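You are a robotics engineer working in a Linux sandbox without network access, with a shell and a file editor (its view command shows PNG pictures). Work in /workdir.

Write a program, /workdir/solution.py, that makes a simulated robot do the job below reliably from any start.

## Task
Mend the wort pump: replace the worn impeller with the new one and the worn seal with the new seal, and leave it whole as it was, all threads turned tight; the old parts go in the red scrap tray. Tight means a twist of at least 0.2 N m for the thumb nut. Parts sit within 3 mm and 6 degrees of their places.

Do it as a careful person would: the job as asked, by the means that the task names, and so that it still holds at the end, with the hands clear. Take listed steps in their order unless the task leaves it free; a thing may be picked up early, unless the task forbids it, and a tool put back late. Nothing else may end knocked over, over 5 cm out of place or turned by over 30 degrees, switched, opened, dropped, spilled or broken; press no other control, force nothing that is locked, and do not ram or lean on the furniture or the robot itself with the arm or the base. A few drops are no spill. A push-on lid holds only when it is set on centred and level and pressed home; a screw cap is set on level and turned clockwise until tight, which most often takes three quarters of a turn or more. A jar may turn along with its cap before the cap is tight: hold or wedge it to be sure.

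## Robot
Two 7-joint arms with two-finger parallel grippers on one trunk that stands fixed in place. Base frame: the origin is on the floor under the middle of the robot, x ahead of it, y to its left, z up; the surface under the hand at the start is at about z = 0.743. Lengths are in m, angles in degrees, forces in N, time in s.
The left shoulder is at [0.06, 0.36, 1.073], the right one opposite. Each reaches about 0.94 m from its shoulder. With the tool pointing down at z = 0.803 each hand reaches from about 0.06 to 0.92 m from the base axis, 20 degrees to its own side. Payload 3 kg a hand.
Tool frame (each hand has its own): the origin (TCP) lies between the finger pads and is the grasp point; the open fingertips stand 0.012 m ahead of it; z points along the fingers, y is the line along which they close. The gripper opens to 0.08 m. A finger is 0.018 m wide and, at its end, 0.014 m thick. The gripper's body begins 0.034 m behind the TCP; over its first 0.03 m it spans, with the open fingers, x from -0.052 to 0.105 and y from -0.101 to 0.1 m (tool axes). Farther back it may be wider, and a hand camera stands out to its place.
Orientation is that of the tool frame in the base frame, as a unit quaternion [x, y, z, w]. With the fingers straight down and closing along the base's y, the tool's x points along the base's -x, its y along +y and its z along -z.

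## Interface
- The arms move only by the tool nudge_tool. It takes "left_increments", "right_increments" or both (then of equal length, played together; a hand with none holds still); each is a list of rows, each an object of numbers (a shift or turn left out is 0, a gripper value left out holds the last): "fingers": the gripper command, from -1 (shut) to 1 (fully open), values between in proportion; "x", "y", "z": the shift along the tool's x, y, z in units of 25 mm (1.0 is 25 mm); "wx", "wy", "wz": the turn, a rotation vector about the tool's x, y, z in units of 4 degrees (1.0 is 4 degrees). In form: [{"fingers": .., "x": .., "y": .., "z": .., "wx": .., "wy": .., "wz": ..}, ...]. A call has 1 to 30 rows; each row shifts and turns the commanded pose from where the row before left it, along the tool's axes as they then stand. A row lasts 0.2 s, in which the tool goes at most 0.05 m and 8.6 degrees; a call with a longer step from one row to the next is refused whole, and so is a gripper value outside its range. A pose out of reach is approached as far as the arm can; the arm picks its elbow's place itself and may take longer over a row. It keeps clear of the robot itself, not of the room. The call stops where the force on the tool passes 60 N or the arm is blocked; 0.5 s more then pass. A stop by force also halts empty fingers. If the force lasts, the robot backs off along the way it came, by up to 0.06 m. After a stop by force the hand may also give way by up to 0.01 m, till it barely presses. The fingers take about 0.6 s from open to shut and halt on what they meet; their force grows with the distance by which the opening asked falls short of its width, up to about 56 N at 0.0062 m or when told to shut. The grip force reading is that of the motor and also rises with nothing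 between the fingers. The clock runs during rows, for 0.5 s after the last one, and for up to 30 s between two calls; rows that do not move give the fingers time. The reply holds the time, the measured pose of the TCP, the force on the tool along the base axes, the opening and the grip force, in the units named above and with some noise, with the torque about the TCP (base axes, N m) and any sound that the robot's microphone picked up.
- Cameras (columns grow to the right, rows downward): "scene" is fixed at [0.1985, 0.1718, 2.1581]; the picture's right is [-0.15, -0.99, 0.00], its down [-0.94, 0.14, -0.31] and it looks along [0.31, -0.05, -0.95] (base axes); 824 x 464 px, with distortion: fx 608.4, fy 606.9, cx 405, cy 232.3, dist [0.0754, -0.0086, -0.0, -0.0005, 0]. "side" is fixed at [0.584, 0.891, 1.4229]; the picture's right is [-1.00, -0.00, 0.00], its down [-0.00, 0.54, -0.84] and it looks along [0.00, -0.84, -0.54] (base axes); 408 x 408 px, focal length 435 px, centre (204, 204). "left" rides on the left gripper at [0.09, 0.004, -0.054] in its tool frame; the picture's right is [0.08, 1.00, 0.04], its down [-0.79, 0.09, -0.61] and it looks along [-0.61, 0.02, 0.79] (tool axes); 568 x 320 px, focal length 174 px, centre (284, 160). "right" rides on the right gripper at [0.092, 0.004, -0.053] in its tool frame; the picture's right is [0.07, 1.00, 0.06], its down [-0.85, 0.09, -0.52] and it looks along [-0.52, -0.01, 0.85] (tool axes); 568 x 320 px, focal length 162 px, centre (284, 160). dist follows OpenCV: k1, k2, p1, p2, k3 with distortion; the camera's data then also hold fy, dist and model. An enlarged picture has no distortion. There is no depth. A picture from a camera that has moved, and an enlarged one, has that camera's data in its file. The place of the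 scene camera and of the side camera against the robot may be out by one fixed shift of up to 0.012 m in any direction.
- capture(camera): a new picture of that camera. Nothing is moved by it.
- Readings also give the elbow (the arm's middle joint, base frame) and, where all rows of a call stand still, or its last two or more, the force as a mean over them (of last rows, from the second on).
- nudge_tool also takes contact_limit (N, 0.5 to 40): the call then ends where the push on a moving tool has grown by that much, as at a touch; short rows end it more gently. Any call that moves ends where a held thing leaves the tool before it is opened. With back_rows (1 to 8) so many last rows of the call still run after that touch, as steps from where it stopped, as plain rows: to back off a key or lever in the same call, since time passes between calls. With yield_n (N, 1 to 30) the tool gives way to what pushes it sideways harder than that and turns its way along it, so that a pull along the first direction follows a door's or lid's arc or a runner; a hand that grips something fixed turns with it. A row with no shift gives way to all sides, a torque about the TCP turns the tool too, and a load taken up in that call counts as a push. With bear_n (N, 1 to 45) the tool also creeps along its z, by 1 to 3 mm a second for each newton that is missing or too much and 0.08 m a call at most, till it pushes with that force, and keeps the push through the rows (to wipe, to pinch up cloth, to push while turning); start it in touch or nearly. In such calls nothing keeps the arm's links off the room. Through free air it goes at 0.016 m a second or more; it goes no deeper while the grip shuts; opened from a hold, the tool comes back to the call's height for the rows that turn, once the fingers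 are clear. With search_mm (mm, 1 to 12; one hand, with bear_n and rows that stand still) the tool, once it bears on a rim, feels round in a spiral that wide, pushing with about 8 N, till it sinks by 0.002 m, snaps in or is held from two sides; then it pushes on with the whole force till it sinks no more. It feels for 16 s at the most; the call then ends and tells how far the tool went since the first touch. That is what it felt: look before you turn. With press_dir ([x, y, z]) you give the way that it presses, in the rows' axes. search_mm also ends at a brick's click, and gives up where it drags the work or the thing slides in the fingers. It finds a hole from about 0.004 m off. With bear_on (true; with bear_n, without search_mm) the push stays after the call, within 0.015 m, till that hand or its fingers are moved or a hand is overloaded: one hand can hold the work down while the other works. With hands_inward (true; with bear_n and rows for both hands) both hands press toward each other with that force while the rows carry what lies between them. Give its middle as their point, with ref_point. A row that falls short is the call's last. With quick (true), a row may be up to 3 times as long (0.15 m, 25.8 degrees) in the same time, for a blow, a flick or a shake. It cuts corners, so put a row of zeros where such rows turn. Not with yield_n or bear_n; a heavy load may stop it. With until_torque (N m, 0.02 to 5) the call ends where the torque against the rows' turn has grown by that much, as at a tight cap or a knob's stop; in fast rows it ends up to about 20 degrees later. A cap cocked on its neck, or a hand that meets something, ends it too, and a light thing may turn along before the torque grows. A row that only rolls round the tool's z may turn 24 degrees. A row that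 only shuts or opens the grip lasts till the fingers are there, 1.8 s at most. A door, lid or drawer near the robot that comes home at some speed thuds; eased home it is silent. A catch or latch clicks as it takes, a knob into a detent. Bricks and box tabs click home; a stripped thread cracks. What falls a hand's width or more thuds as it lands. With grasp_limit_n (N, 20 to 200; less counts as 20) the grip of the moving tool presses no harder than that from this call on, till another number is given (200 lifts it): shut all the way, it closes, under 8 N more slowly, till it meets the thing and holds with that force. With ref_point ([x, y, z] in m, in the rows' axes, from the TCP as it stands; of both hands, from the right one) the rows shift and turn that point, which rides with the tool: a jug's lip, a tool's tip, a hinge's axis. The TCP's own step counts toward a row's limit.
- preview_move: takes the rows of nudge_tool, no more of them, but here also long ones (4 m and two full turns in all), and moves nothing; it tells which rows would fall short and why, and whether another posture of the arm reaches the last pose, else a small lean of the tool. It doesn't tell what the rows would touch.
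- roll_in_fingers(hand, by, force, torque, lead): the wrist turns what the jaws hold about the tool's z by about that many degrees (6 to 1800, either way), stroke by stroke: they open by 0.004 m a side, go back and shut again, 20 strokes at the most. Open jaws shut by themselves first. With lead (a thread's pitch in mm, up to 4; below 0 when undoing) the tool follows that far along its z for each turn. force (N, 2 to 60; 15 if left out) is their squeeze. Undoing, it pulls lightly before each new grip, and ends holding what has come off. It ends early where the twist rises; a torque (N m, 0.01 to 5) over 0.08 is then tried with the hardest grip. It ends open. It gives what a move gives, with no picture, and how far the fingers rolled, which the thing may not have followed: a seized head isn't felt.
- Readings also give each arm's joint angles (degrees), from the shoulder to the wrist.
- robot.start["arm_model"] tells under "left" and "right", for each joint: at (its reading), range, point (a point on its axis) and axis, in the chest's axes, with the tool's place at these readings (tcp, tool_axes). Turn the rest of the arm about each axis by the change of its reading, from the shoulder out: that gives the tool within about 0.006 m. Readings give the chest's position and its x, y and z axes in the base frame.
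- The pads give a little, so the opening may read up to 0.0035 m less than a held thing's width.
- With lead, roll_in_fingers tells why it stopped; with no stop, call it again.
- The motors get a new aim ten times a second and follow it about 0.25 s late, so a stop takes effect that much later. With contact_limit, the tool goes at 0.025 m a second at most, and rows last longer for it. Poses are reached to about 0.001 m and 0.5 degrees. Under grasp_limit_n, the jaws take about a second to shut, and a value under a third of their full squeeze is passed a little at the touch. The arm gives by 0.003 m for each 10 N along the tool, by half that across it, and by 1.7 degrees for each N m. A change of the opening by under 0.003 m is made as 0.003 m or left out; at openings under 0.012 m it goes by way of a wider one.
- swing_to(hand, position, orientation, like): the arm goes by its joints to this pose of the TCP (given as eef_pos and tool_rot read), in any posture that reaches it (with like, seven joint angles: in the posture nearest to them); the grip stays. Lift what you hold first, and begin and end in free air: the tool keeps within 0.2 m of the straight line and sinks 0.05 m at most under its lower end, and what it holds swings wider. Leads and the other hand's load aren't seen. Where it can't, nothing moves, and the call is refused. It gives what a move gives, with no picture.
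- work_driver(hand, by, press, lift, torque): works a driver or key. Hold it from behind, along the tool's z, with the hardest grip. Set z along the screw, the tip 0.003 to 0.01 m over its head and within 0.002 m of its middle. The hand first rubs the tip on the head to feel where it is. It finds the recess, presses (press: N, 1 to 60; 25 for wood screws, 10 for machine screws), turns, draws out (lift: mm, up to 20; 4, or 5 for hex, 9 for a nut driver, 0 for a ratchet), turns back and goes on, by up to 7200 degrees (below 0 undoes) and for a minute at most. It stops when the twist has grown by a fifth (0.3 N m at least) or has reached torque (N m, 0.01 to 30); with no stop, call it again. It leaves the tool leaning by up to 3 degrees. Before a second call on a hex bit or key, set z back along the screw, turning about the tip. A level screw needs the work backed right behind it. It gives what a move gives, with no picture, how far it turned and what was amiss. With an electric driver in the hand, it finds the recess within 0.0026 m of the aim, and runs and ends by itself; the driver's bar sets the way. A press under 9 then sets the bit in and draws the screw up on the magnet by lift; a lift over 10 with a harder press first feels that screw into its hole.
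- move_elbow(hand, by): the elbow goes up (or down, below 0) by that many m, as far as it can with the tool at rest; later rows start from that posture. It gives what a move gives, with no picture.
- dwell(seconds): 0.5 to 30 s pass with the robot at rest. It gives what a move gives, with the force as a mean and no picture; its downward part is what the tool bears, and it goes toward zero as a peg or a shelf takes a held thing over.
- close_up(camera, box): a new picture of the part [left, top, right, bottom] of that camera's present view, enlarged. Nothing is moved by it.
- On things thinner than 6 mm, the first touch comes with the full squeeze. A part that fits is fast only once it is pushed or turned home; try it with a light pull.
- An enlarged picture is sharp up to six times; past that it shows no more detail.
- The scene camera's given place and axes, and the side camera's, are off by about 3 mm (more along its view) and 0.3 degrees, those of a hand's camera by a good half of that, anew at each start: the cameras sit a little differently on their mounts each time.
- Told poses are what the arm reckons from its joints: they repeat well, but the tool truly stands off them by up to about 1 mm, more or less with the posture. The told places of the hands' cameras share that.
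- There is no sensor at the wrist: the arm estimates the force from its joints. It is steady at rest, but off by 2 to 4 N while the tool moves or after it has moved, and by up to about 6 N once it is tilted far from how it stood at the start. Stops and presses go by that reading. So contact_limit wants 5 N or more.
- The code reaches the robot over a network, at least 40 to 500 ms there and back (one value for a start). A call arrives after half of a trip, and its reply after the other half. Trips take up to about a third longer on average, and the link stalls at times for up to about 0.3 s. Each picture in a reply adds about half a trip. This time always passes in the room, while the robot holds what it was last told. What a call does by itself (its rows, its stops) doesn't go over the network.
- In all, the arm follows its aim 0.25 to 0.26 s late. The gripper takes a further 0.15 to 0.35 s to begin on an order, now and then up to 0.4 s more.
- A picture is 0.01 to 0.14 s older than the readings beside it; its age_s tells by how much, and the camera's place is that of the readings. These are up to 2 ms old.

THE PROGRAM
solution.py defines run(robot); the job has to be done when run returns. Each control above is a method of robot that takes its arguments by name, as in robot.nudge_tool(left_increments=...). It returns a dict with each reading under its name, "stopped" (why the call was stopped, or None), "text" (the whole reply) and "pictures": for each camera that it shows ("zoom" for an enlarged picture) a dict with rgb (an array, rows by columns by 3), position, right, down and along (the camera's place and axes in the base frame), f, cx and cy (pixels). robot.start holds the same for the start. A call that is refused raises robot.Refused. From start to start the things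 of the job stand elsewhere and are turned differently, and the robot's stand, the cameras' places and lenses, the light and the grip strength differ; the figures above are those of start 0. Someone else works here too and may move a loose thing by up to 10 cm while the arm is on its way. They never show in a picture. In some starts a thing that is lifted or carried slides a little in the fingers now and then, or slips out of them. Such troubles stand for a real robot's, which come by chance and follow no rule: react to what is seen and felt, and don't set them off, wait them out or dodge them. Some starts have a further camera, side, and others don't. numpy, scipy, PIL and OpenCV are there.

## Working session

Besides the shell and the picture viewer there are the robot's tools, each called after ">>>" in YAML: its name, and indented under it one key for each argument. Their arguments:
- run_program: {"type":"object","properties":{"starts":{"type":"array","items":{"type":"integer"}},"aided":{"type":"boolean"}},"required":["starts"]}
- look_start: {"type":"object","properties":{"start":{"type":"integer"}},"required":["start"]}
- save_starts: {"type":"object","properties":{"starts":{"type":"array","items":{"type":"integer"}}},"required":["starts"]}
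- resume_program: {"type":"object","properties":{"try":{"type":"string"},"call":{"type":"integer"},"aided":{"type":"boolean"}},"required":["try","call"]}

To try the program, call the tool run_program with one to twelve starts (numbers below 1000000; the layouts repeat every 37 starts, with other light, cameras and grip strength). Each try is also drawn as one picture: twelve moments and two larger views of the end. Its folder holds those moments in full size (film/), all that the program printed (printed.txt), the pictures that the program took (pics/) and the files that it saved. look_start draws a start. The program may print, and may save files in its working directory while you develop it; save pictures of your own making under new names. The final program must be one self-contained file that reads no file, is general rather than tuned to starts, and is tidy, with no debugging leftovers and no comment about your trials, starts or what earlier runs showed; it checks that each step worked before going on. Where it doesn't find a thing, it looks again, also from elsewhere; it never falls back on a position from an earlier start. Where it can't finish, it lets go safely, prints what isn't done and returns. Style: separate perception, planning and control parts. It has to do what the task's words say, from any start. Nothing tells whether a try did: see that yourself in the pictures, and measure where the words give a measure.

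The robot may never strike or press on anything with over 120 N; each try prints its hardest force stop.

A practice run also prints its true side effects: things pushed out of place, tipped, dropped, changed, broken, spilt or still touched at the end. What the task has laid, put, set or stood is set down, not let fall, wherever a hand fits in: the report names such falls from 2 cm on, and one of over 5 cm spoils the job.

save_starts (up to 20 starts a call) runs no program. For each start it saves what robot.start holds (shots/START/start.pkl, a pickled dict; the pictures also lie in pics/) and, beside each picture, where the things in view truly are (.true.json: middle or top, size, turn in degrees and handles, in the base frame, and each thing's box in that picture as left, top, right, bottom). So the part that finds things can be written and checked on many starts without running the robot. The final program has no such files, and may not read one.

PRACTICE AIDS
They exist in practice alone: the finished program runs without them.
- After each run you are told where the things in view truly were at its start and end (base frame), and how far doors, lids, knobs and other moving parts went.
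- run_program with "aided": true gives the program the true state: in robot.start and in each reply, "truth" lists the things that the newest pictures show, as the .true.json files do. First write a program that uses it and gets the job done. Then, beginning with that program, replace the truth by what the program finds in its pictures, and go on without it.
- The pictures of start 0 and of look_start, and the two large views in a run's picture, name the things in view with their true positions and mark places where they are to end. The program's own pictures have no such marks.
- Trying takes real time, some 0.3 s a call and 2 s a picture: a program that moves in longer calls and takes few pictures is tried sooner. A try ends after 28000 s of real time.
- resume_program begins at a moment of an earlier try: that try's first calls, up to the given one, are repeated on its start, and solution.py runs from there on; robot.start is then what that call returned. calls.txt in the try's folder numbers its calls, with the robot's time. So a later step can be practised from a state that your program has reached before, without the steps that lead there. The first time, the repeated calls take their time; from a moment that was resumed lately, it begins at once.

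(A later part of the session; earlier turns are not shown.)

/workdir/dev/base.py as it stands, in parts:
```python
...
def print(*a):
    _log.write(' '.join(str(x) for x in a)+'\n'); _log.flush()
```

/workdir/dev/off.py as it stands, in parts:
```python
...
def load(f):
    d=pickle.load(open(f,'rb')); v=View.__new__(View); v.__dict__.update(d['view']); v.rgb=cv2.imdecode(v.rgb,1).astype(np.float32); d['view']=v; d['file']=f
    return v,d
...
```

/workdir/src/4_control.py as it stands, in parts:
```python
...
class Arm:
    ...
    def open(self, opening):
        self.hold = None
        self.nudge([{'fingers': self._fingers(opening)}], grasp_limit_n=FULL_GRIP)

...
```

```bash
cd /workdir && cat dev/harness.py dev/ed.py; cat dev/off.py
```

```text
# ---- development only
import pickle, traceback, time, copy, os, sys
np.set_printoptions(suppress=True, precision=4, linewidth=200)
_log = open('log.txt', 'w'); TRUTH = {}; FRESH = set(); CALLS = [0]; CLOCK = [0]; REP = [None]; DEPTH = [0]; AGE = {}
def log(*a):
    _log.write('%4d %4.0f ' % (CALLS[0], CLOCK[0]) + ' ' * DEPTH[0] + ' '.join(str(x) for x in a) + '\n'); _log.flush()
mm = lambda v: (np.asarray(v, float) * 1000).round(1)
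def tname(part): return 'thumb nut' if part.kind == NUT else 'pump cover' if part.kind == COVER else part.name
def tmid(t):
    c = np.array(t.get('centre', t.get('top')))
    if t['name'] == 'pump cover' and t['tilt'] < 10: c = c - 0.0063 * heading(t['yaw'])
    return c
def true_of(part):
    ts = TRUTH.get(tname(part))
    if not ts or part.top is None: return None
    return min(ts, key=lambda t: np.linalg.norm(tmid(t) - part.middle))
def vs(part):
    t = true_of(part)
    if part.top is None: return part.name + ' nowhere'
    s = f'{part.name} {part.middle.round(3)} tilt {part.tilt:.0f}'
    if t is None: return s
    dy = wrap(part.yaw - t['yaw'] - 23, 60) if part.kind == IMPELLER else wrap(part.yaw - t['yaw']) if part.kind == COVER else 0
    return s + f'/{t["tilt"]} ERR {mm(part.middle - tmid(t))}' + (f' dy {dy:.1f}' if dy else '') + ('' if tname(part) in FRESH else ' (stale)')
INHAND = {}; SUP = ['']
def note(rep):
    tr = rep.get('truth')
    if not tr: return
    if isinstance(tr, dict): tr = tr.get('things', [])
    new = {}
    for t in tr: new.setdefault(t['name'], []).append(t)
    arms = list(REP[0].hands.arms.values()) if REP[0] else []
    for n, ts in new.items():
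        if n in TRUTH and len(ts) <= len(TRUTH[n]):
            for t in ts:
                o = min(TRUTH[n], key=lambda o: np.linalg.norm(tmid(o) - tmid(t)))
                if np.linalg.norm(tmid(o) - tmid(t)) > 0.006 and all(np.linalg.norm(a.pos - tmid(t)) > 0.05 for a in arms): log('!MOVED', n, tmid(o), '->', tmid(t), o['yaw'], t['yaw'], t.get('tilt'))
    TRUTH.update(new); FRESH.clear(); FRESH.update(new)
    for a in arms:
        if a.hold and tname(a.hold.part) in FRESH:
            t = min(TRUTH[tname(a.hold.part)], key=lambda t: np.linalg.norm(tmid(t) - a.pos)); loc = (tmid(t) - a.pos) @ a.axes
            if np.linalg.norm(loc) < 0.06:
                if a.side in INHAND and (np.linalg.norm(loc - INHAND[a.side][0]) > 0.0022 or abs(t['tilt'] - INHAND[a.side][1]) > 2): log('!SLID', t['name'], mm(INHAND[a.side][0]), mm(loc), 'tilt', INHAND[a.side][1], t['tilt']); del INHAND[a.side]
                INHAND.setdefault(a.side, (loc, t['tilt']))
        elif not a.hold: INHAND.pop(a.side, None)
_call = Link.call; _raw = open('raw.txt', 'w')
def call(self, name, **k):
    CALLS[0] += 1
    try: rep = _call(self, name, **k)
    except Refusal as e: log('REFUSED', e, str(k)[:200]); raise
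    CLOCK[0] = self.readings['clock']; note(rep)
    side = 'left' if 'left_increments' in k else 'right'; r = self.readings
    if name == 'nudge_tool':
        rows = k[side + '_increments']
        _raw.write(f"{CALLS[0]} {side[0]} n={len(rows)} dz={sum(q.get('z', 0) for q in rows) * 25:.1f} wz={sum(q.get('wz', 0) for q in rows) * 4:.0f} f={rows[0].get('fingers', '')!s:.5} {[v for n, v in k.items() if 'incr' not in n]} p={r[side + '_eef_pos']} F={r[side + '_ft_force']} T={r[side + '_torque'][2]} w={r[side + '_width']} q={np.round(r[side + '_joint angles'])[[0, 1, 2, 6]].astype(int)} {(rep['stopped'] or '')[29:90]}\n"); _raw.flush()
    for l in rep.get('text', '').split('\n'):
        if 'out of reach' in l or 'passed its limit' in l or 'sound' in l.lower() or 'heard' in l.lower() or 'search_mm' in k and ('felt' in l or 'search' in l): log('TEXT', l[:250])
    return rep
Link.call = call
_cview = Camera._view
def cview(self, picture):
    v = _cview(self, picture); v.call = CALLS[0]; v.cam = self.name; return v
Camera._view = cview
def plain(x):
    if isinstance(x, View):
        d = {k: v for k, v in x.__dict__.items() if k in ('place', 'axes', 'focal', 'centre', 'dist', 'hand', 'call', 'cam')}; d['shape'] = x.rgb.shape; return ('@View', d)
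    if isinstance(x, tuple) and hasattr(x, '_fields'): return ('@' + type(x).__name__, [plain(v) for v in x])
    if isinstance(x, (Part, Pump, Bench, Hold, Reach)): return ('@' + type(x).__name__, plain(x.__dict__))
    if isinstance(x, dict): return {k: plain(v) for k, v in x.items()}
    if isinstance(x, (list, tuple)): return type(x)(plain(v) for v in x)
    return x
def record(fn):
    f = globals()[fn]
    def g(*a, **k):
        args = plain(a); t0 = time.process_time(); out = f(*a, **k)
        with open('rec.pkl', 'ab') as h: pickle.dump(dict(fn=fn, args=args, out=plain(out), truth=copy.deepcopy(TRUTH), fresh=set(FRESH), call=CALLS[0]), h)
        if isinstance(out, list) and out and isinstance(out[0], Sighting): SUP[:] = ['sup %.2f' % out[0].support]
        return out
    globals()[fn] = g
for fn in [n for n in list(globals()) if n.startswith('find_') and n != 'find_part'] + ['measure_pump', 'map_table']: record(fn)
def trace(cls, name):
    f = getattr(cls, name)
    def g(self, *a, **k):
        part = next((x for x in a if isinstance(x, Part)), None) or next((x.hold.part for x in a if isinstance(x, Arm) and x.hold), None)
        arm = next((x for x in a if isinstance(x, Arm)), None); before = part and part.top; DEPTH[0] += 1
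        try: out = f(self, *a, **k)
        finally: DEPTH[0] -= 1
        arm = out if isinstance(out, Arm) else arm
        log(name, out if isinstance(out, (bool, np.bool_, float)) else '', f'{arm.side[0]} y{arm.aim.yaw:.0f} l{arm.aim.lean:.0f} w{arm.width * 1000:.1f}' if arm else '', vs(part) if part else '', 'mv %s' % mm(part.top - before) if name in ('sight', 'gauge') and before is not None else '', SUP[0] if name in ('sight', 'gauge', 'search') else '')
        return out
    setattr(cls, name, g)
for n in ('sight', 'search', 'gauge', 'grasp', 'check_tray', 'touch_table'):
    if hasattr(Handler, n): trace(Handler, n)
for n in ('enter', 'wind_down', 'unseat_seal'):
    if hasattr(Repair, n): trace(Repair, n)
class Pk(pickle.Pickler):
    def persistent_id(self, o):
        if isinstance(o, Link): return 'link'
        if isinstance(o, type) and globals().get(o.__name__) is o: return 'g:' + o.__name__
        if isinstance(o, Kind): return 'g:' + next(n for n in ('NUT', 'COVER', 'IMPELLER', 'SEAL') if globals()[n] == o)
        if isinstance(o, np.ndarray) and o.ndim > 1 and o.size > 100000: return 'z:' + repr(o.shape)
def save_state(rep):
    with open('state_%d.pkl' % CALLS[0], 'wb') as h: Pk(h).dump(rep.__dict__)
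def load_state(path, link):
    class Un(pickle.Unpickler):
        def persistent_load(self, i): return link if i == 'link' else globals()[i[2:]] if i[0] == 'g' else np.zeros(eval(i[2:]), np.float32)
    return Un(open(path, 'rb')).load()
_steps = Repair.steps; RESUME = None; UNTIL = None; HOOK = {}
def steps(self):
    REP[0] = self; link = self.hands.scene.link; note(link.robot.start)
    if RESUME:
        self.__dict__.update(load_state('/workdir/runs/%s/state_%d.pkl' % RESUME[:2], link)); CALLS[0] = RESUME[1]
    def wrap_step(title, f):
        def g(*a):
            DEPTH[0] = 0; log('=====', title); save_state(self)
            try:
                if title in HOOK: HOOK[title](self)
                f(*a)
            except Trouble as t: log('TROUBLE', t); raise
            except Exception: log('CRASH', traceback.format_exc()); raise
            if title.startswith('survey') and TRUTH:
                log('pump', self.pump.foot, round(self.pump.scale, 4), round(self.pump.outlet, 1), 'table err', mm(self.pump.foot[2] - TRUTH['new impeller'][0]['foot_top_z'][0]), 'fitter', self.fitter.side, 'clutter', len(self.bench.clutter))
                for p in self.bench.parts: log('  ', vs(p))
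        return g
    out = [(t, wrap_step(t, f), *a) for t, f, *a in _steps(self)]; titles = [s[0] for s in out]
    return out[titles.index(RESUME[2]) if RESUME else 0:titles.index(UNTIL) + 1 if UNTIL else None]
Repair.steps = steps
def sub(f,a,b):
    f='/workdir/'+f; s=open(f).read(); assert s.count(a)==1,(f,a,s.count(a)); open(f,'w').write(s.replace(a,b))
def between(f,a,b,new):
    f='/workdir/'+f; s=open(f).read(); assert s.count(a)==1,(f,a,s.count(a)); i=s.index(a); j=s.index(b,i+1) if b else len(s); open(f,'w').write(s[:i]+new+s[j:])
H,V,P,L,C,J,K='src/1_head.py','src/2a_view.py','src/2b_parts.py','src/3_plan.py','src/4_control.py','src/5_handling.py','src/6_job.py'
import glob,pickle,sys,os,time,json
import numpy as np, cv2
np.set_printoptions(suppress=True,precision=4,linewidth=200)
exec(''.join(open(f).read() for f in sorted(glob.glob('/workdir/src/*.py'))))
def load(f):
    d=pickle.load(open(f,'rb')); v=View.__new__(View); v.__dict__.update(d['view']); v.rgb=cv2.imdecode(v.rgb,1).astype(np.float32); d['view']=v; d['file']=f
    return v,d
def files(tag,runs='*'): return sorted(glob.glob(f'/workdir/runs/{runs}/v[0-9][0-9][0-9]_{tag}.pkl'))
def true_top(t): return np.array([*t['centre'][:2], t['foot_top_z'][1]])
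def true_pump(T):
    nuts=np.array([t['centre'] for t in T['thumb nut']]); cv=T['pump cover'][0]
    table=T['new impeller'][0]['foot_top_z'][0]; k=(cv['foot_top_z'][1]-table)/COVER_Z
    if len(nuts)==3: foot=at((nuts-STUD_CIRCLE*k*heading(cv['yaw']+STUD_ANGLES).mean(0)).mean(0),table)
    else: foot=at(cv['centre']-0.006*k*heading(cv['yaw']),table)
    return Pump(foot,k,cv['yaw'])
def run_pump(f): return true_pump(pickle.load(open(sorted(glob.glob(os.path.dirname(f)+'/v*_scene.pkl'))[0],'rb'))['truth'])
def name(f): return f.split('/')[-2].replace('_start','s')+'/'+f.split('/')[-1][1:4]
def sheet(ims,cols,w,labels=None,out='/workdir/view/a.png'):
    o=[]
    for i,im in enumerate(ims):
        im=np.clip(im,0,255).astype(np.uint8)
        if im.ndim==2: im=np.dstack([im]*3)
        im=cv2.resize(im[:,:,::-1],(w,int(im.shape[0]*w/im.shape[1])),interpolation=cv2.INTER_AREA if w<im.shape[1] else cv2.INTER_CUBIC)
        if labels: cv2.putText(im,str(labels[i]),(3,12),0,0.4,(0,255,255),1)
        o.append(im)
    rows=[]
    for i in range(0,len(o),cols):
        r=o[i:i+cols]; h=max(x.shape[0] for x in r)
        rows.append(np.hstack([np.pad(x,((0,h-x.shape[0]),(0,0),(0,0))) for x in r]+[np.zeros((h,w,3),np.uint8)]*(cols-len(r))))
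    cv2.imwrite(out,np.vstack(rows))
def ortho(v,c,half,step):
    g=np.arange(-half,half+step/2,step); P=c+np.stack(np.meshgrid(g,g,[0.],indexing='ij'),-1)[:,:,0]
    u=v.pixels(P).astype(np.float32); return cv2.remap(v.rgb,u[...,0],u[...,1],cv2.INTER_LINEAR)
def dots(im,v,P,col=(0,255,0)):
    for u in v.pixels(np.reshape(P,(-1,3))): 
        if 0<=u[0]<im.shape[1]-.5 and 0<=u[1]<im.shape[0]-.5: cv2.circle(im,(int(round(u[0])),int(round(u[1]))),1,col,-1)
    return im
def crop(v,P,size=400,gamma=0.7):
    u=v.pixels(P); m=(u.min(0)+u.max(0))/2; h=min(np.ptp(u,axis=0).max()*0.62,300); s=size/(2*h)
    im=cv2.warpAffine(255*(v.rgb/255)**gamma,np.array([[s,0,size/2-s*m[0]],[0,s,size/2-s*m[1]]]),(size,size),flags=cv2.INTER_CUBIC)
    for q,ok in zip((u-m)*s+size/2,v.shows(P)): cv2.circle(im,(int(round(q[0])),int(round(q[1]))),1,(0,255,0) if ok else (255,0,0),-1)
    return im
import functools
@functools.lru_cache(None)
def picmap(run):
    cs=[int(l.split()[0]) for l in open(run+'/calls.txt') if 'capture' in l or 'close_up' in l]
    fs=sorted([f for f in glob.glob(run+'/pics/*.png') if '/000_' not in f.split('pics')[1]],key=lambda f:int(os.path.basename(f).split('_')[0]))
    return dict(zip(cs[::-1],fs[::-1]))
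def unplain(x,run):
    if isinstance(x,tuple) and len(x)==2 and isinstance(x[0],str) and x[0].startswith('@'):
        c=globals()[x[0][1:]]
        if c is View:
            v=View.__new__(View); v.__dict__.update(x[1]); n=v.call
            fs=[f'{run}/pics/000_{v.cam}.png'] if n==0 else [picmap(run)[n]]
            v.file=fs[0]; v.rgb=cv2.imread(fs[0])[:,:,::-1].astype(np.float32); return v
        if issubclass(c,tuple):
            o=c(*[unplain(v,run) for v in x[1]])
            return min((NUT,COVER,IMPELLER,SEAL),key=lambda k:abs(k.radius-o.radius)) if c is Kind else o
        o=c.__new__(c); o.__dict__.update(unplain(x[1],run)); return o
    if isinstance(x,dict): return {k:unplain(v,run) for k,v in x.items()}
    if isinstance(x,(list,tuple)): return type(x)(unplain(v,run) for v in x)
    return x
def recs(pat,fn=None,test=None):
    for run in sorted(glob.glob(f'/workdir/runs/{pat}')):
        if not os.path.exists(run+'/rec.pkl'): continue
        with open(run+'/rec.pkl','rb') as h:
            while True:
                try: r=pickle.load(h)
                except EOFError: break
                r['run']=run; r['name']=next((a[1]['name'] for a in r['args'] if isinstance(a,tuple) and isinstance(a[0],str) and a[0]=='@Part'),None); r['id']=run.split('/')[-1].replace('_start','s')+'/%d'%r['call']
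                if (fn is None or r['fn'] in fn) and (test is None or test(r)):
                    r['args']=unplain(r['args'],run); r['out']=unplain(r['out'],run); yield r
def tname(part): return 'thumb nut' if part.kind == NUT else 'pump cover' if part.kind == COVER else part.name
def tmid(t):
    c=np.array(t.get('centre',t.get('top')))
    return c-0.0063*heading(t['yaw']) if t['name']=='pump cover' and t['tilt']<10 else c
def serr(r,part,s):
    m=s.top-part.height/2*s.axes[:,2]; ts=r['truth'].get(tname(part))
    if not ts: return np.zeros(3)*np.nan,None
    t=min(ts,key=lambda t:np.linalg.norm(tmid(t)-m)); return ((m-tmid(t))*1000).round(1),t
def show(v,part,s,size=300):
    return crop(v,carried(outline_of(part)((v.place-s.top)@s.axes),s.top,s.axes)[:,0],size)
def state(run,call=None):
    fs=sorted(glob.glob(f'/workdir/runs/{run}/state_*.pkl'),key=lambda f:int(f.split('_')[-1][:-4])); f=fs[-1] if call is None else f'/workdir/runs/{run}/state_{call}.pkl'
    class Un(pickle.Unpickler):
        def persistent_load(self,i): return None if i=='link' else globals()[i[2:]] if i[0]=='g' else np.zeros(eval(i[2:]),np.float32)
    o=Repair.__new__(Repair); o.__dict__.update(Un(open(f,'rb')).load()); return o
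```

```bash
cd /workdir && for s in 0 1 7; do echo == $s; grep -n -E "TEXT|force|REFUSED|Gave|SLID|MOVED" runs/039_start$s/log.txt | cut -c1-200 | tail -20; done; ls runs/039_start0
```

```text
== 0
44: 302  501 !SLID worn seal [  1.1 -28.   12.6] [  0.2 -28.   12.2] tilt 19 6
46: 307  509 !SLID worn seal [  0.2 -28.   12.2] [  0.3 -28.3  11.2] tilt 6 3
67: 389  630 TEXT stopped in row 3 (left hand): the force on the tool passed its limit at 120 N (the readings are from after the stop); the commanded pose is now the measured one
89: 530  885 TEXT stopped (left hand): the force on the tool passed its limit at 60 N (the readings are from after the stop); the commanded pose is now the measured one
90: 530  885 TROUBLE the left hand was stopped on its way: stopped (left hand): the force on the tool passed its limit at 60 N (the readings are from after the stop); the commanded pose is now the mea
== 1
21: 169  287 TEXT stopped in row 9 (left hand): the force on the tool passed its limit at 60 N (the readings are from after the stop); the commanded pose is now the measured one
42: 298  491  !MOVED worn seal [0.638 0.164 0.865] -> [0.644 0.147 0.87 ] -92.0 -96.0 20
46: 304  504 !SLID worn seal [ -1.1 -23.3   5.7] [ -0.5 -19.1  16.9] tilt 1 20
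47: 304  504 TEXT stopped in row 5 (left hand): the force on the tool passed its limit at 72 N (the readings are from after the stop); the commanded pose is now the measured one
48: 305  505 !SLID worn seal [ -0.5 -19.1  16.9] [ -2.4 -20.6  53.7] tilt 20 20
52: 318  523  TEXT stopped (left hand): the force on the tool passed its limit at 88 N (the readings are from after the stop); the commanded pose is now the measured one
53: 318  523 TROUBLE the left hand was stopped on its way: stopped (left hand): the force on the tool passed its limit at 88 N (the readings are from after the stop); the commanded pose is now the mea
== 7
25: 233  425 !SLID thumb nut [ 2.   0.1 19.2] [ 0.9 -7.4 32.5] tilt 0 0
calls.txt
film
film.png
log.txt
pics
printed.txt
raw.txt
rec.pkl
solution.py
state_0.pkl
state_169.pkl
state_241.pkl
state_25.pkl
state_261.pkl
state_282.pkl
state_345.pkl
state_366.pkl
state_399.pkl
state_418.pkl
state_476.pkl
state_528.pkl
state_97.pkl
```

```bash
cd /workdir && sed -n 58,70p runs/039_start0/log.txt | cut -c1-170; awk '$1>=378 && $1<=399' runs/039_start0/raw.txt | cut -c1-210; awk '$1>=526' runs/039_start0/raw.txt | cut -c1-200; tail -3 runs/039_start0/calls.txt | cut -c1-400
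```

```text
 353  572 grasp True l y-31 l0 w46.4 new impeller [0.57  0.304 0.766] tilt 0/0 ERR [-0.9  0.6  0.4] dy -0.6  
 357  578 gauge  l y-35 l0 w46.4 new impeller [0.683 0.166 0.952] tilt 0/0 ERR [ 3.4 -2.4 -1.6] dy -1.7 mv [ 3.4 -2.4 -2.5] sup 0.58
 361  592 enter  l y-33 l0 w46.4 new impeller [0.683 0.167 0.884] tilt 1/1 ERR [ 3.  -2.4 -2.4] dy -1.8  
 366  598 ===== fit the new seal
 370  603 sight True l y-45 l0 w20.1 new seal [0.791 0.355 0.763] tilt 0/0 ERR [-1.  -0.1  1.5] mv [-2.   1.3  0.1] sup 1.00
 374  608  gauge  l y-45 l0 w4.6 new seal [0.791 0.356 0.762] tilt 0/0 ERR [-1.3 -0.2  1.2] mv [-0.3  0.9 -0.4] sup 0.94
 374  608 grasp True l y-45 l0 w4.6 new seal [0.791 0.356 0.762] tilt 0/0 ERR [-1.3 -0.2  1.2]  
 378  614 gauge  l y-60 l0 w4.2 new seal [0.684 0.165 0.932] tilt 1/0 ERR [-0.3 -1.3 -0.1] mv [ 0.4 -1.5 -0.7] sup 0.94
 384  620 sight True l y-60 l0 w12.2 new seal [0.681 0.168 0.893] tilt 11/11 ERR [-0.6  0.3 -0.2] mv [ 2.  -0.3  2.1] sup 0.78
 389  630 TEXT stopped in row 3 (left hand): the force on the tool passed its limit at 120 N (the readings are from after the stop); the commanded pose is now the measure
 399  651 ===== put the cover on
 403  656 sight True l y-89 l0 w41.8 cover [ 0.424 -0.084  0.779] tilt 0/0 ERR [-0.4  0.2  0.6] dy -0.2 mv [0.1 1.2 0. ] sup 0.92
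 407  662  gauge  l y-89 l0 w24.3 cover [ 0.424 -0.086  0.779] tilt 0/0 ERR [ 0.  -1.   0.6] dy 0.4 mv [0. 0. 0.] sup 0.91
379 l n=2 dz=11.9 wz=-0 f= [] p=[0.7081, 0.1814, 0.9316] F=[-1.0, 0.9, 0.5] T=0.18 w=0.0042 q=[ 15  30   0 -45] 
380 l n=4 dz=12.6 wz=0 f= [7] p=[0.7078, 0.1816, 0.9216] F=[-2.7, 2.2, 6.0] T=0.18 w=0.0042 q=[ 15  31   0 -45] 
381 l n=1 dz=-2.7 wz=0 f= [] p=[0.7077, 0.1816, 0.9221] F=[-1.5, 1.2, 1.6] T=0.26 w=0.0042 q=[ 15  31   0 -45] 
382 l n=1 dz=0.0 wz=0 f=-0.7 [200] p=[0.7077, 0.1816, 0.9222] F=[-1.5, 1.2, 1.7] T=0.26 w=0.0122 q=[ 15  31   0 -45] 
383 l n=4 dz=-60.0 wz=0 f= [] p=[0.7074, 0.1817, 0.9822] F=[-0.4, 1.6, -0.1] T=0.04 w=0.0122 q=[ 15  26   0 -45] 
385 l n=6 dz=50.5 wz=29 f=0.392 [] p=[0.6799, 0.1686, 0.9326] F=[-0.6, 0.1, 0.7] T=0.26 w=0.0559 q=[ 12  26   5 -70] 
386 l n=17 dz=30.4 wz=0 f= [7] p=[0.6794, 0.1682, 0.9106] F=[-0.1, 1.8, 1.6] T=0.04 w=0.0559 q=[ 12  28   5 -70] : the force on the tool changed by as much as was asked; the 
387 l n=4 dz=9.0 wz=0 f= [] p=[0.6795, 0.1685, 0.9098] F=[-5.4, 4.0, 16.9] T=0.04 w=0.0562 q=[ 12  28   6 -70] 
388 l n=3 dz=8.4 wz=0 f= [] p=[0.6796, 0.1684, 0.9093] F=[-12.6, 5.8, 31.1] T=0.07 w=0.0562 q=[ 12  28   6 -70] 
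389 l n=3 dz=7.9 wz=0 f= [] p=[0.6817, 0.1681, 0.9019] F=[-4.0, 0.9, 4.9] T=0.12 w=0.0559 q=[ 12  29   6 -70]  the force on the tool passed its limit at 120 N (the reading
390 l n=2 dz=3.0 wz=-0 f= [] p=[0.6815, 0.168, 0.9014] F=[-3.7, 1.5, 8.7] T=0.1 w=0.0559 q=[ 12  29   6 -70] 
391 l n=2 dz=3.0 wz=0 f= [] p=[0.6815, 0.168, 0.9014] F=[-5.8, 2.2, 14.0] T=0.12 w=0.0559 q=[ 12  29   6 -70] 
392 l n=11 dz=-35.5 wz=60 f=0.392 [] p=[0.6796, 0.1686, 0.9305] F=[-1.3, 1.2, 0.3] T=0.13 w=0.0559 q=[   3   27   16 -126] 
393 l n=17 dz=29.1 wz=-0 f= [7] p=[0.6798, 0.1683, 0.9014] F=[-0.6, -0.2, 1.8] T=0.12 w=0.0559 q=[   3   30   15 -125] 
394 l n=2 dz=3.0 wz=0 f= [] p=[0.6798, 0.1683, 0.9013] F=[-2.4, 0.5, 7.0] T=0.14 w=0.0559 q=[   3   30   15 -125] 
395 l n=2 dz=3.0 wz=0 f= [] p=[0.6798, 0.1683, 0.9013] F=[-4.9, 1.5, 12.9] T=0.12 w=0.0559 q=[   3   30   15 -125] 
396 l n=18 dz=-36.0 wz=-120 f=0.392 [] p=[0.6795, 0.1684, 0.9318] F=[0.0, 2.2, 0.8] T=0.22 w=0.0559 q=[ 20  26  -4 -14] 
397 l n=17 dz=30.4 wz=-0 f= [7] p=[0.6802, 0.1685, 0.9014] F=[-1.4, 2.1, 2.9] T=0.08 w=0.0559 q=[ 20  29  -4 -13] 
398 l n=2 dz=3.0 wz=0 f= [] p=[0.6802, 0.1685, 0.9013] F=[-2.8, 2.8, 7.2] T=0.05 w=0.0559 q=[ 20  29  -3 -13] 
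399 l n=2 dz=3.0 wz=0 f= [] p=[0.6802, 0.1686, 0.9012] F=[-5.3, 3.7, 13.0] T=0.06 w=0.0559 q=[ 20  29  -3 -14] 
526 l n=14 dz=0.8 wz=285 f= [0.4] p=[0.7293, 0.1465, 0.9399] F=[-1.2, 1.7, 2.5] T=0.01 w=0.0274 q=[ -20   47   50 -167] 
527 l n=1 dz=0.0 wz=0 f=-0.12 [200] p=[0.7293, 0.1462, 0.939] F=[-1.0, 1.9, -0.2] T=0.09 w=0.0353 q=[ -20   47   50 -167] 
528 l n=1 dz=-5.1 wz=0 f= [] p=[0.7293, 0.1464, 0.9438] F=[0.0, 1.6, -1.5] T=0.12 w=0.0353 q=[ -20   47   50 -167] 
529 l n=1 dz=-32.0 wz=0 f=0.129 [] p=[0.7291, 0.146, 0.9761] F=[-0.7, 0.6, -0.1] T=0.23 w=0.0452 q=[ -20   45   52 -168] 
528 881.9 s nudge_tool
529 883.3 s nudge_tool
530 885.3 s swing_to
```

View /workdir/runs/039_start0/film.png

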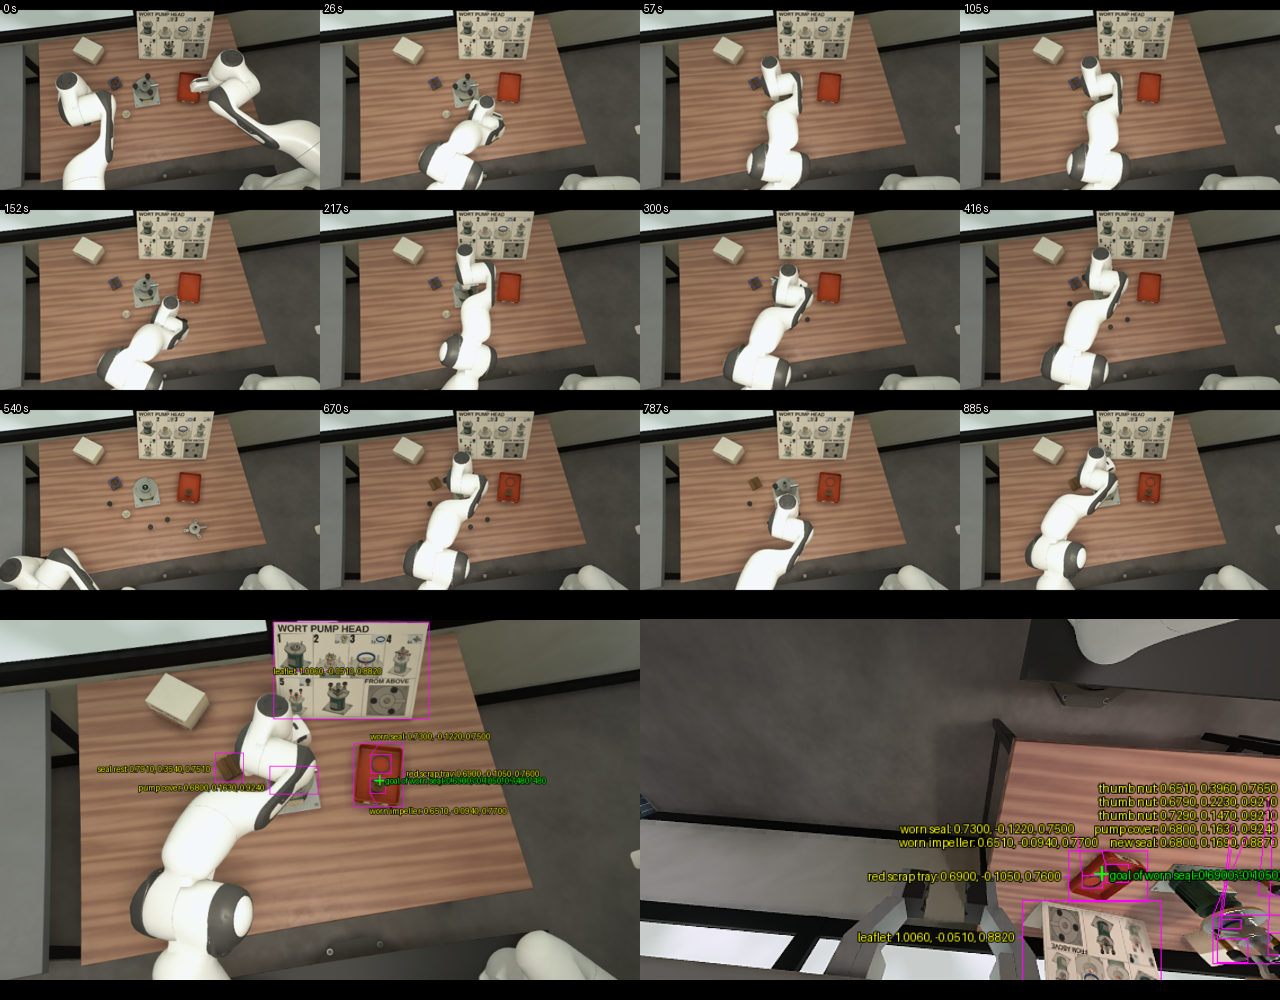

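```bash
cd /workdir && sed -n '19,23p;38,53p' runs/039_start1/log.txt | cut -c1-150; awk '($1>=164 && $1<=171) || ($1>=299)' runs/039_start1/raw.txt | cut -c1-170; echo; sed -n '22,28p' runs/039_start7/log.txt | cut -c1-170;  awk '$1>=229' runs/039_start7/raw.txt | cut -c1-220
```

```text
 162  276 gauge  l y80 l0 w23.8 nut 2 [0.681 0.142 0.937] tilt 0/0 ERR [-0.2 -0.6  0.2] mv [0. 0. 0.] sup 1.00
 166  282 gauge  l y80 l0 w23.8 nut 2 [0.455 0.23  0.816] tilt 0/0 ERR [0.4 0.  0.3] mv [0. 0. 0.] sup 1.00
 169  287 TEXT stopped in row 9 (left hand): the force on the tool passed its limit at 60 N (the readings are from after the stop); the commanded pose
 173  290 sight True l y80 l0 w41.8 nut 2 [0.455 0.231 0.757] tilt 0/0 ERR [0.1 0.6 0.4] mv [0.3 0.2 0. ] sup 0.99
 173  290 ===== take nut 3 off
 279  462 gauge  l y-143 l0 w41.2 worn impeller [ 0.572 -0.066  0.823] tilt 1/1 ERR [-0.   0.4 -0.1] dy 0.8 mv [0. 0. 0.] sup 0.44
 286  472 sight True l y-143 l0 w56.3 worn impeller [ 0.571 -0.065  0.762] tilt 0/0 ERR [0.  0.5 0.4] dy 0.9 mv [ 0.1 -0.1  0. ] sup 0.68
 286  472 ===== scrap the worn seal
 297  491 unseat_seal   worn seal [0.638 0.165 0.865] tilt 0/0 ERR [0.2 0.6 0.2] (stale)  
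 298  491  !MOVED worn seal [0.638 0.164 0.865] -> [0.644 0.147 0.87 ] -92.0 -96.0 20
 298  491 sight True l y20 l0 w59.8 worn seal [0.644 0.147 0.87 ] tilt 20/20 ERR [ 0.1 -0.1 -0.5] mv [  6.  -18.5   4.1] sup 0.79
 303  502  gauge  l y16 l0 w8.6 worn seal [0.644 0.147 0.87 ] tilt 20/1 ERR [-1.9  2.9 -9.5] mv [0. 0. 0.] sup 0.36
 303  502 grasp True l y16 l0 w8.6 worn seal [0.644 0.147 0.87 ] tilt 20/1 ERR [-1.9  2.9 -9.5]  
 304  504 !SLID worn seal [ -1.1 -23.3   5.7] [ -0.5 -19.1  16.9] tilt 1 20
 304  504 TEXT stopped in row 5 (left hand): the force on the tool passed its limit at 72 N (the readings are from after the stop); the commanded pose
 305  505 !SLID worn seal [ -0.5 -19.1  16.9] [ -2.4 -20.6  53.7] tilt 20 20
 308  508 check_tray True l y-29 l0 w9.4 worn seal [ 0.664 -0.073  0.815] tilt 20/20 ERR [  19.  -220.2  -55.2]  
 309  508 gauge  l y-29 l0 w9.4 worn seal [ 0.664 -0.073  0.815] tilt 20/20 ERR [  19.  -220.2  -55.2] (stale) mv [0. 0. 0.] sup 0.22
 316  520 sight False l y-29 l0 w19.4 worn seal [ 0.663 -0.073  0.745] tilt 0/20 ERR [  18.4 -219.5 -125.4] (stale) mv [0. 0. 0.] sup 0.10
 318  523  TEXT stopped (left hand): the force on the tool passed its limit at 88 N (the readings are from after the stop); the commanded pose is now 
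 318  523 TROUBLE the left hand was stopped on its way: stopped (left hand): the force on the tool passed its limit at 88 N (the readings are from aft
165 l n=7 dz=150.7 wz=0 f= [] p=[0.4554, 0.23, 0.8336] F=[0.8, 0.2, 1.4] T=0.28 w=0.0238 q=[17  8  1 98] 
167 l n=3 dz=28.9 wz=-0 f= [] p=[0.4544, 0.2303, 0.8053] F=[1.0, -0.2, 1.1] T=0.1 w=0.0238 q=[17 13  1 99] 
168 l n=5 dz=18.0 wz=0 f= [7] p=[0.4551, 0.2304, 0.7871] F=[0.5, -0.2, 1.1] T=0.04 w=0.0238 q=[17 16  1 99] 
169 l n=16 dz=27.0 wz=0 f= [7] p=[0.455, 0.2304, 0.7759] F=[0.7, 0.9, 0.1] T=-0.09 w=0.0238 q=[17 19  1 99]  the force on the tool passed its limit at 60 N (the readings
170 l n=1 dz=0.0 wz=0 f= [] p=[0.455, 0.2304, 0.7755] F=[0.4, 1.1, -0.2] T=-0.11 w=0.0238 q=[17 19  1 99] 
171 l n=1 dz=0.0 wz=0 f=0.053 [200] p=[0.4551, 0.2305, 0.7755] F=[0.4, 1.3, -0.1] T=-0.02 w=0.0418 q=[18 19  0 99] 
299 l n=3 dz=0.1 wz=4 f=-0.50 [] p=[0.638, 0.1686, 0.945] F=[1.0, 1.2, 0.3] T=-0.02 w=0.0196 q=[19 19  0 34] 
300 l n=3 dz=25.2 wz=-0 f= [] p=[0.6378, 0.1691, 0.9197] F=[0.2, 1.0, 0.8] T=0.05 w=0.0196 q=[19 21  0 34] 
301 l n=9 dz=35.0 wz=0 f= [7] p=[0.6382, 0.1689, 0.8853] F=[-0.8, 0.0, 1.5] T=0.07 w=0.0196 q=[19 24  0 34] 
302 l n=1 dz=0.0 wz=0 f=-1.0 [200] p=[0.6386, 0.1662, 0.8846] F=[2.5, -6.0, -2.5] T=0.08 w=0.0086 q=[18 25  0 34] 
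304 l n=5 dz=-45.0 wz=0 f= [] p=[0.6374, 0.1663, 0.8869] F=[-0.8, 0.4, 0.4] T=0.11 w=0.0187 q=[18 24  0 34]  the force on the tool passed its limit at 72 N (the readings
305 l n=1 dz=-38.4 wz=0 f= [] p=[0.637, 0.166, 0.9237] F=[0.8, 1.0, 0.4] T=-0.02 w=0.0094 q=[19 21  0 35] 
307 l n=5 dz=95.9 wz=0 f= [] p=[0.6737, -0.0556, 0.83] F=[1.5, 1.9, 0.5] T=0.04 w=0.0094 q=[33 51  1  6] 
310 l n=4 dz=30.7 wz=0 f= [] p=[0.6731, -0.0562, 0.7989] F=[1.7, 0.4, 0.4] T=0.09 w=0.0094 q=[33 55  1  5] 
311 l n=5 dz=18.0 wz=0 f= [7] p=[0.6729, -0.056, 0.7806] F=[2.2, 0.4, 0.7] T=0.1 w=0.0094 q=[33 57  1  5] 
312 l n=16 dz=27.0 wz=0 f= [7] p=[0.6728, -0.0558, 0.7544] F=[0.7, -0.5, 2.8] T=0.06 w=0.0094 q=[33 60  1  5] 
313 l n=1 dz=-0.1 wz=0 f= [] p=[0.6728, -0.0558, 0.7543] F=[0.9, -0.8, 3.5] T=0.07 w=0.0094 q=[33 60  1  5] 
314 l n=1 dz=0.0 wz=0 f=-0.50 [200] p=[0.6728, -0.0559, 0.7543] F=[0.6, -0.6, 3.7] T=0.09 w=0.0194 q=[33 60  1  5] 
315 l n=4 dz=-60.0 wz=0 f= [] p=[0.6724, -0.0559, 0.8133] F=[1.4, -0.6, 1.1] T=-0.05 w=0.0194 q=[33 53  1  5] 
317 l n=1 dz=-26.5 wz=-0 f= [] p=[0.6728, -0.0565, 0.84] F=[1.9, -0.2, -1.5] T=0.13 w=0.0194 q=[33 50  1  6] 

 166  297 ===== take nut 3 off
 227  416 gauge  l y90 l0 w26.3 nut 3 [0.629 0.291 0.963] tilt 0/0 ERR [0.1 2.  0.1] mv [0. 0. 0.] sup 0.99
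 231  421 gauge  l y75 l0 w26.3 nut 3 [0.486 0.23  0.827] tilt 0/1 ERR [ 0.4  2.  -0.5] mv [0. 0. 0.] sup 1.00
 233  425 !SLID thumb nut [ 2.   0.1 19.2] [ 0.9 -7.4 32.5] tilt 0 0
 233  425 TROUBLE the nut 3 slipped out of the fingers
230 l n=6 dz=140.0 wz=0 f= [] p=[0.4863, 0.2301, 0.8466] F=[0.3, 1.0, -1.4] T=0.02 w=0.0263 q=[16  9  1 92] 
232 l n=4 dz=30.4 wz=0 f= [] p=[0.4849, 0.23, 0.8154] F=[-0.7, 0.3, 0.4] T=0.18 w=0.0263 q=[16 14  1 92] 
233 l n=5 dz=18.0 wz=0 f= [7] p=[0.4851, 0.2297, 0.8005] F=[0.1, 0.5, 1.6] T=-0.07 w=0.0 q=[16 16  1 93]  the held thing left the tool; the commanded pose is now the 
```

```bash
cd /workdir && python3 -c "
import pickle,numpy as np
d=pickle.load(open('shots/0/start.pkl','rb'))
print(d.keys())
for k,v in d['arm_model']['left'].items(): print(k,v)
print(d['arm_model']['right']['axis'], d['arm_model']['right']['range'])
"; grep -l move_elbow runs/*/calls.txt | head
```

```text
dict_keys(['stopped', 'text', 'clock', 'left_eef_pos', 'left_tool_rot', 'left_ft_force', 'left_torque', 'left_width', 'left_gripper_force', 'left_joint angles', 'left_elbow', 'right_eef_pos', 'right_tool_rot', 'right_ft_force', 'right_torque', 'right_width', 'right_gripper_force', 'right_joint angles', 'right_elbow', 'chest position', 'chest axes', 'pictures', 'arm_model'])
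at [-6.57, -15.1, -0.78, 123.22, -0.19, 71.9, -7.25]
range [[-164.0, 164.0], [-99.0, 99.0], [-164.0, 164.0], [6.0, 174.0], [-164.0, 164.0], [-33.0, 179.0], [-209.0, 119.0]]
point [[0.06, 0.36, 0.0], [0.06, 0.36, 0.0], [-0.0218, 0.3506, 0.3051], [0.0572, 0.3608, 0.3266], [0.4446, 0.4104, 0.2856], [0.4446, 0.4104, 0.2856], [0.5319, 0.4215, 0.1786]]
axis [[0.0, 0.0, -1.0], [-0.1144, 0.9934, 0.0], [0.2589, 0.0298, -0.9655], [-0.1274, 0.9918, -0.0035], [-0.9428, -0.12, 0.3109], [-0.1264, 0.992, -0.0003], [0.0002, 0.0004, 1.0]]
slides [False, False, False, False, False, False, False]
tcp [0.5319, 0.4215, 0.0786]
tool_axes [[-1.0, -0.0002, 0.0002], [-0.0002, 1.0, -0.0004], [-0.0002, -0.0004, -1.0]]
[[0.0, 0.0, 1.0], [-0.3882, 0.9216, 0.0], [-0.1331, -0.0561, 0.9895], [-0.4677, 0.8838, -0.0128], [0.8663, 0.4555, -0.205], [-0.4653, 0.8851, 0.0002], [-0.0003, 0.0001, -1.0]] [[-164.0, 164.0], [-99.0, 99.0], [-164.0, 164.0], [6.0, 174.0], [-164.0, 164.0], [-33.0, 179.0], [-209.0, 119.0]]
runs/037_start1/calls.txt
runs/038_start1/calls.txt
```

```bash
cd /workdir && awk '($1>=289 && $1<=297)' runs/039_start1/raw.txt | cut -c1-130; awk '($1>=286 && $1<=301)' runs/039_start0/raw.txt | cut -c1-130; grep -il "press" runs/*/printed.txt runs/*/log.txt 2>/dev/null | tr '\n' ' '; awk '$1>=25 && $1<=95 && /wz=-?2[0-9][0-9]/' runs/039_start0/raw.txt | sed 's/.*q=//' | tr '\n' ' '
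```

```text
289 l n=2 dz=6.0 wz=0 f= [] p=[0.6386, 0.1648, 0.9143] F=[1.4, 0.7, 1.5] T=0.19 w=0.0643 q=[19 22  0 38] 
290 l n=10 dz=39.4 wz=-0 f= [7] p=[0.6384, 0.1646, 0.8753] F=[0.4, 1.4, 2.2] T=0.07 w=0.0643 q=[19 26 -1 38] 
291 l n=1 dz=0.0 wz=0 f=-1.0 [30] p=[0.6383, 0.1646, 0.8754] F=[0.8, 1.5, 1.6] T=0.16 w=0.0547 q=[20 26 -1 39] 
292 l n=2 dz=-9.7 wz=0 f= [] p=[0.6384, 0.1646, 0.8864] F=[0.4, 1.4, 0.8] T=-0.07 w=0.0547 q=[19 24 -1 38] 
293 l n=2 dz=0.0 wz=0 f= [] p=[0.6401, 0.159, 0.8857] F=[0.0, 2.6, 1.4] T=0.0 w=0.0547 q=[20 25 -1 39] 
294 l n=1 dz=0.0 wz=0 f=0.491 [200] p=[0.64, 0.1592, 0.8848] F=[-0.2, 2.2, 1.5] T=0.01 w=0.0598 q=[20 25 -1 39] 
295 l n=6 dz=0.0 wz=0 f= [] p=[0.6457, 0.1446, 0.8852] F=[-0.3, 1.6, 0.9] T=0.15 w=0.0598 q=[21 27  0 40] 
296 l n=1 dz=0.0 wz=0 f= [] p=[0.6445, 0.1466, 0.8852] F=[-0.3, 1.0, 1.2] T=0.12 w=0.0598 q=[20 26  0 40] 
297 l n=7 dz=-60.0 wz=0 f= [] p=[0.6445, 0.1466, 0.9454] F=[0.3, 0.6, -1.4] T=0.11 w=0.0598 q=[20 21  0 40] 
286 l n=11 dz=40.2 wz=-0 f= [7] p=[0.6795, 0.1678, 0.8957] F=[-0.8, 0.7, 1.2] T=0.14 w=0.0714 q=[17 29  0 40] 
287 l n=1 dz=0.0 wz=0 f=-1.0 [30] p=[0.6794, 0.1679, 0.8957] F=[0.4, -0.1, 1.5] T=-0.01 w=0.0619 q=[17 29  0 40] 
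288 l n=3 dz=-11.0 wz=0 f= [] p=[0.6798, 0.1676, 0.906] F=[0.3, 0.9, 0.2] T=-0.06 w=0.0619 q=[17 28  0 40] 
289 l n=2 dz=0.0 wz=0 f= [] p=[0.6826, 0.1625, 0.9059] F=[-0.4, 1.4, -0.1] T=-0.03 w=0.0619 q=[18 29  0 41] 
290 l n=1 dz=0.0 wz=0 f=0.667 [200] p=[0.6826, 0.1625, 0.9059] F=[-0.4, 1.4, 0.0] T=-0.04 w=0.0669 q=[18 29  0 41] 
291 l n=5 dz=0.0 wz=0 f= [] p=[0.6882, 0.1482, 0.9061] F=[0.0, 3.0, 0.9] T=0.16 w=0.0669 q=[18 30  0 42] 
292 l n=1 dz=0.0 wz=0 f= [] p=[0.6872, 0.1505, 0.906] F=[-0.2, 1.5, 1.7] T=0.17 w=0.0669 q=[18 30  0 42] 
293 l n=6 dz=-60.0 wz=0 f= [] p=[0.6874, 0.1505, 0.9654] F=[-0.5, 1.4, -0.2] T=-0.07 w=0.0669 q=[18 25  0 42] 
295 l n=10 dz=0.7 wz=59 f=-0.49 [] p=[0.7052, 0.1728, 0.9655] F=[-1.6, 0.7, 1.2] T=0.0 w=0.0205 q=[  9  28   9 -17] 
296 l n=3 dz=24.5 wz=-0 f= [] p=[0.7052, 0.1728, 0.9406] F=[-1.1, 1.8, 0.7] T=-0.01 w=0.0205 q=[  9  29   8 -17] 
297 l n=9 dz=35.0 wz=0 f= [7] p=[0.7054, 0.1729, 0.9056] F=[-1.9, 1.1, 2.3] T=0.17 w=0.0205 q=[  9  32   8 -16] 
298 l n=1 dz=0.0 wz=0 f=-1.0 [200] p=[0.7054, 0.1729, 0.9056] F=[-1.7, 1.6, 1.8] T=0.16 w=0.0049 q=[  9  32   8 -16] 
300 l n=5 dz=-45.0 wz=0 f= [] p=[0.7049, 0.173, 0.9505] F=[0.1, 0.4, -1.4] T=0.1 w=0.0049 q=[  9  29   9 -17] 
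301 l n=1 dz=0.0 wz=0 f= [] p=[0.7049, 0.173, 0.9503] F=[0.1, 0.3, -1.6] T=0.1 w=0.0049 q=[  9  29   9 -17] 
runs/017_start0/log.txt runs/020_start0/log.txt runs/021_start0/log.txt runs/022_start0/log.txt runs/023_start0/log.txt runs/025_start0/log.txt [ 52  31 -44  81]  [  11   23    2 -187]  [ 52  31 -45  81]  [  11   22    2 -187]  [ 53  31 -46  80]  [  14   22   -1 -188]  [ 53  31 -45  81]  [  13   22   -1 -188]  [ 53  31 -45  81]  [  11   22    1 -187]  [ 53  31 -45  81]  [  13   22   -1 -187]  [ 53  30 -45  82]  [  14   22   -1 -188]  [ 53  30 -45  81]  
```

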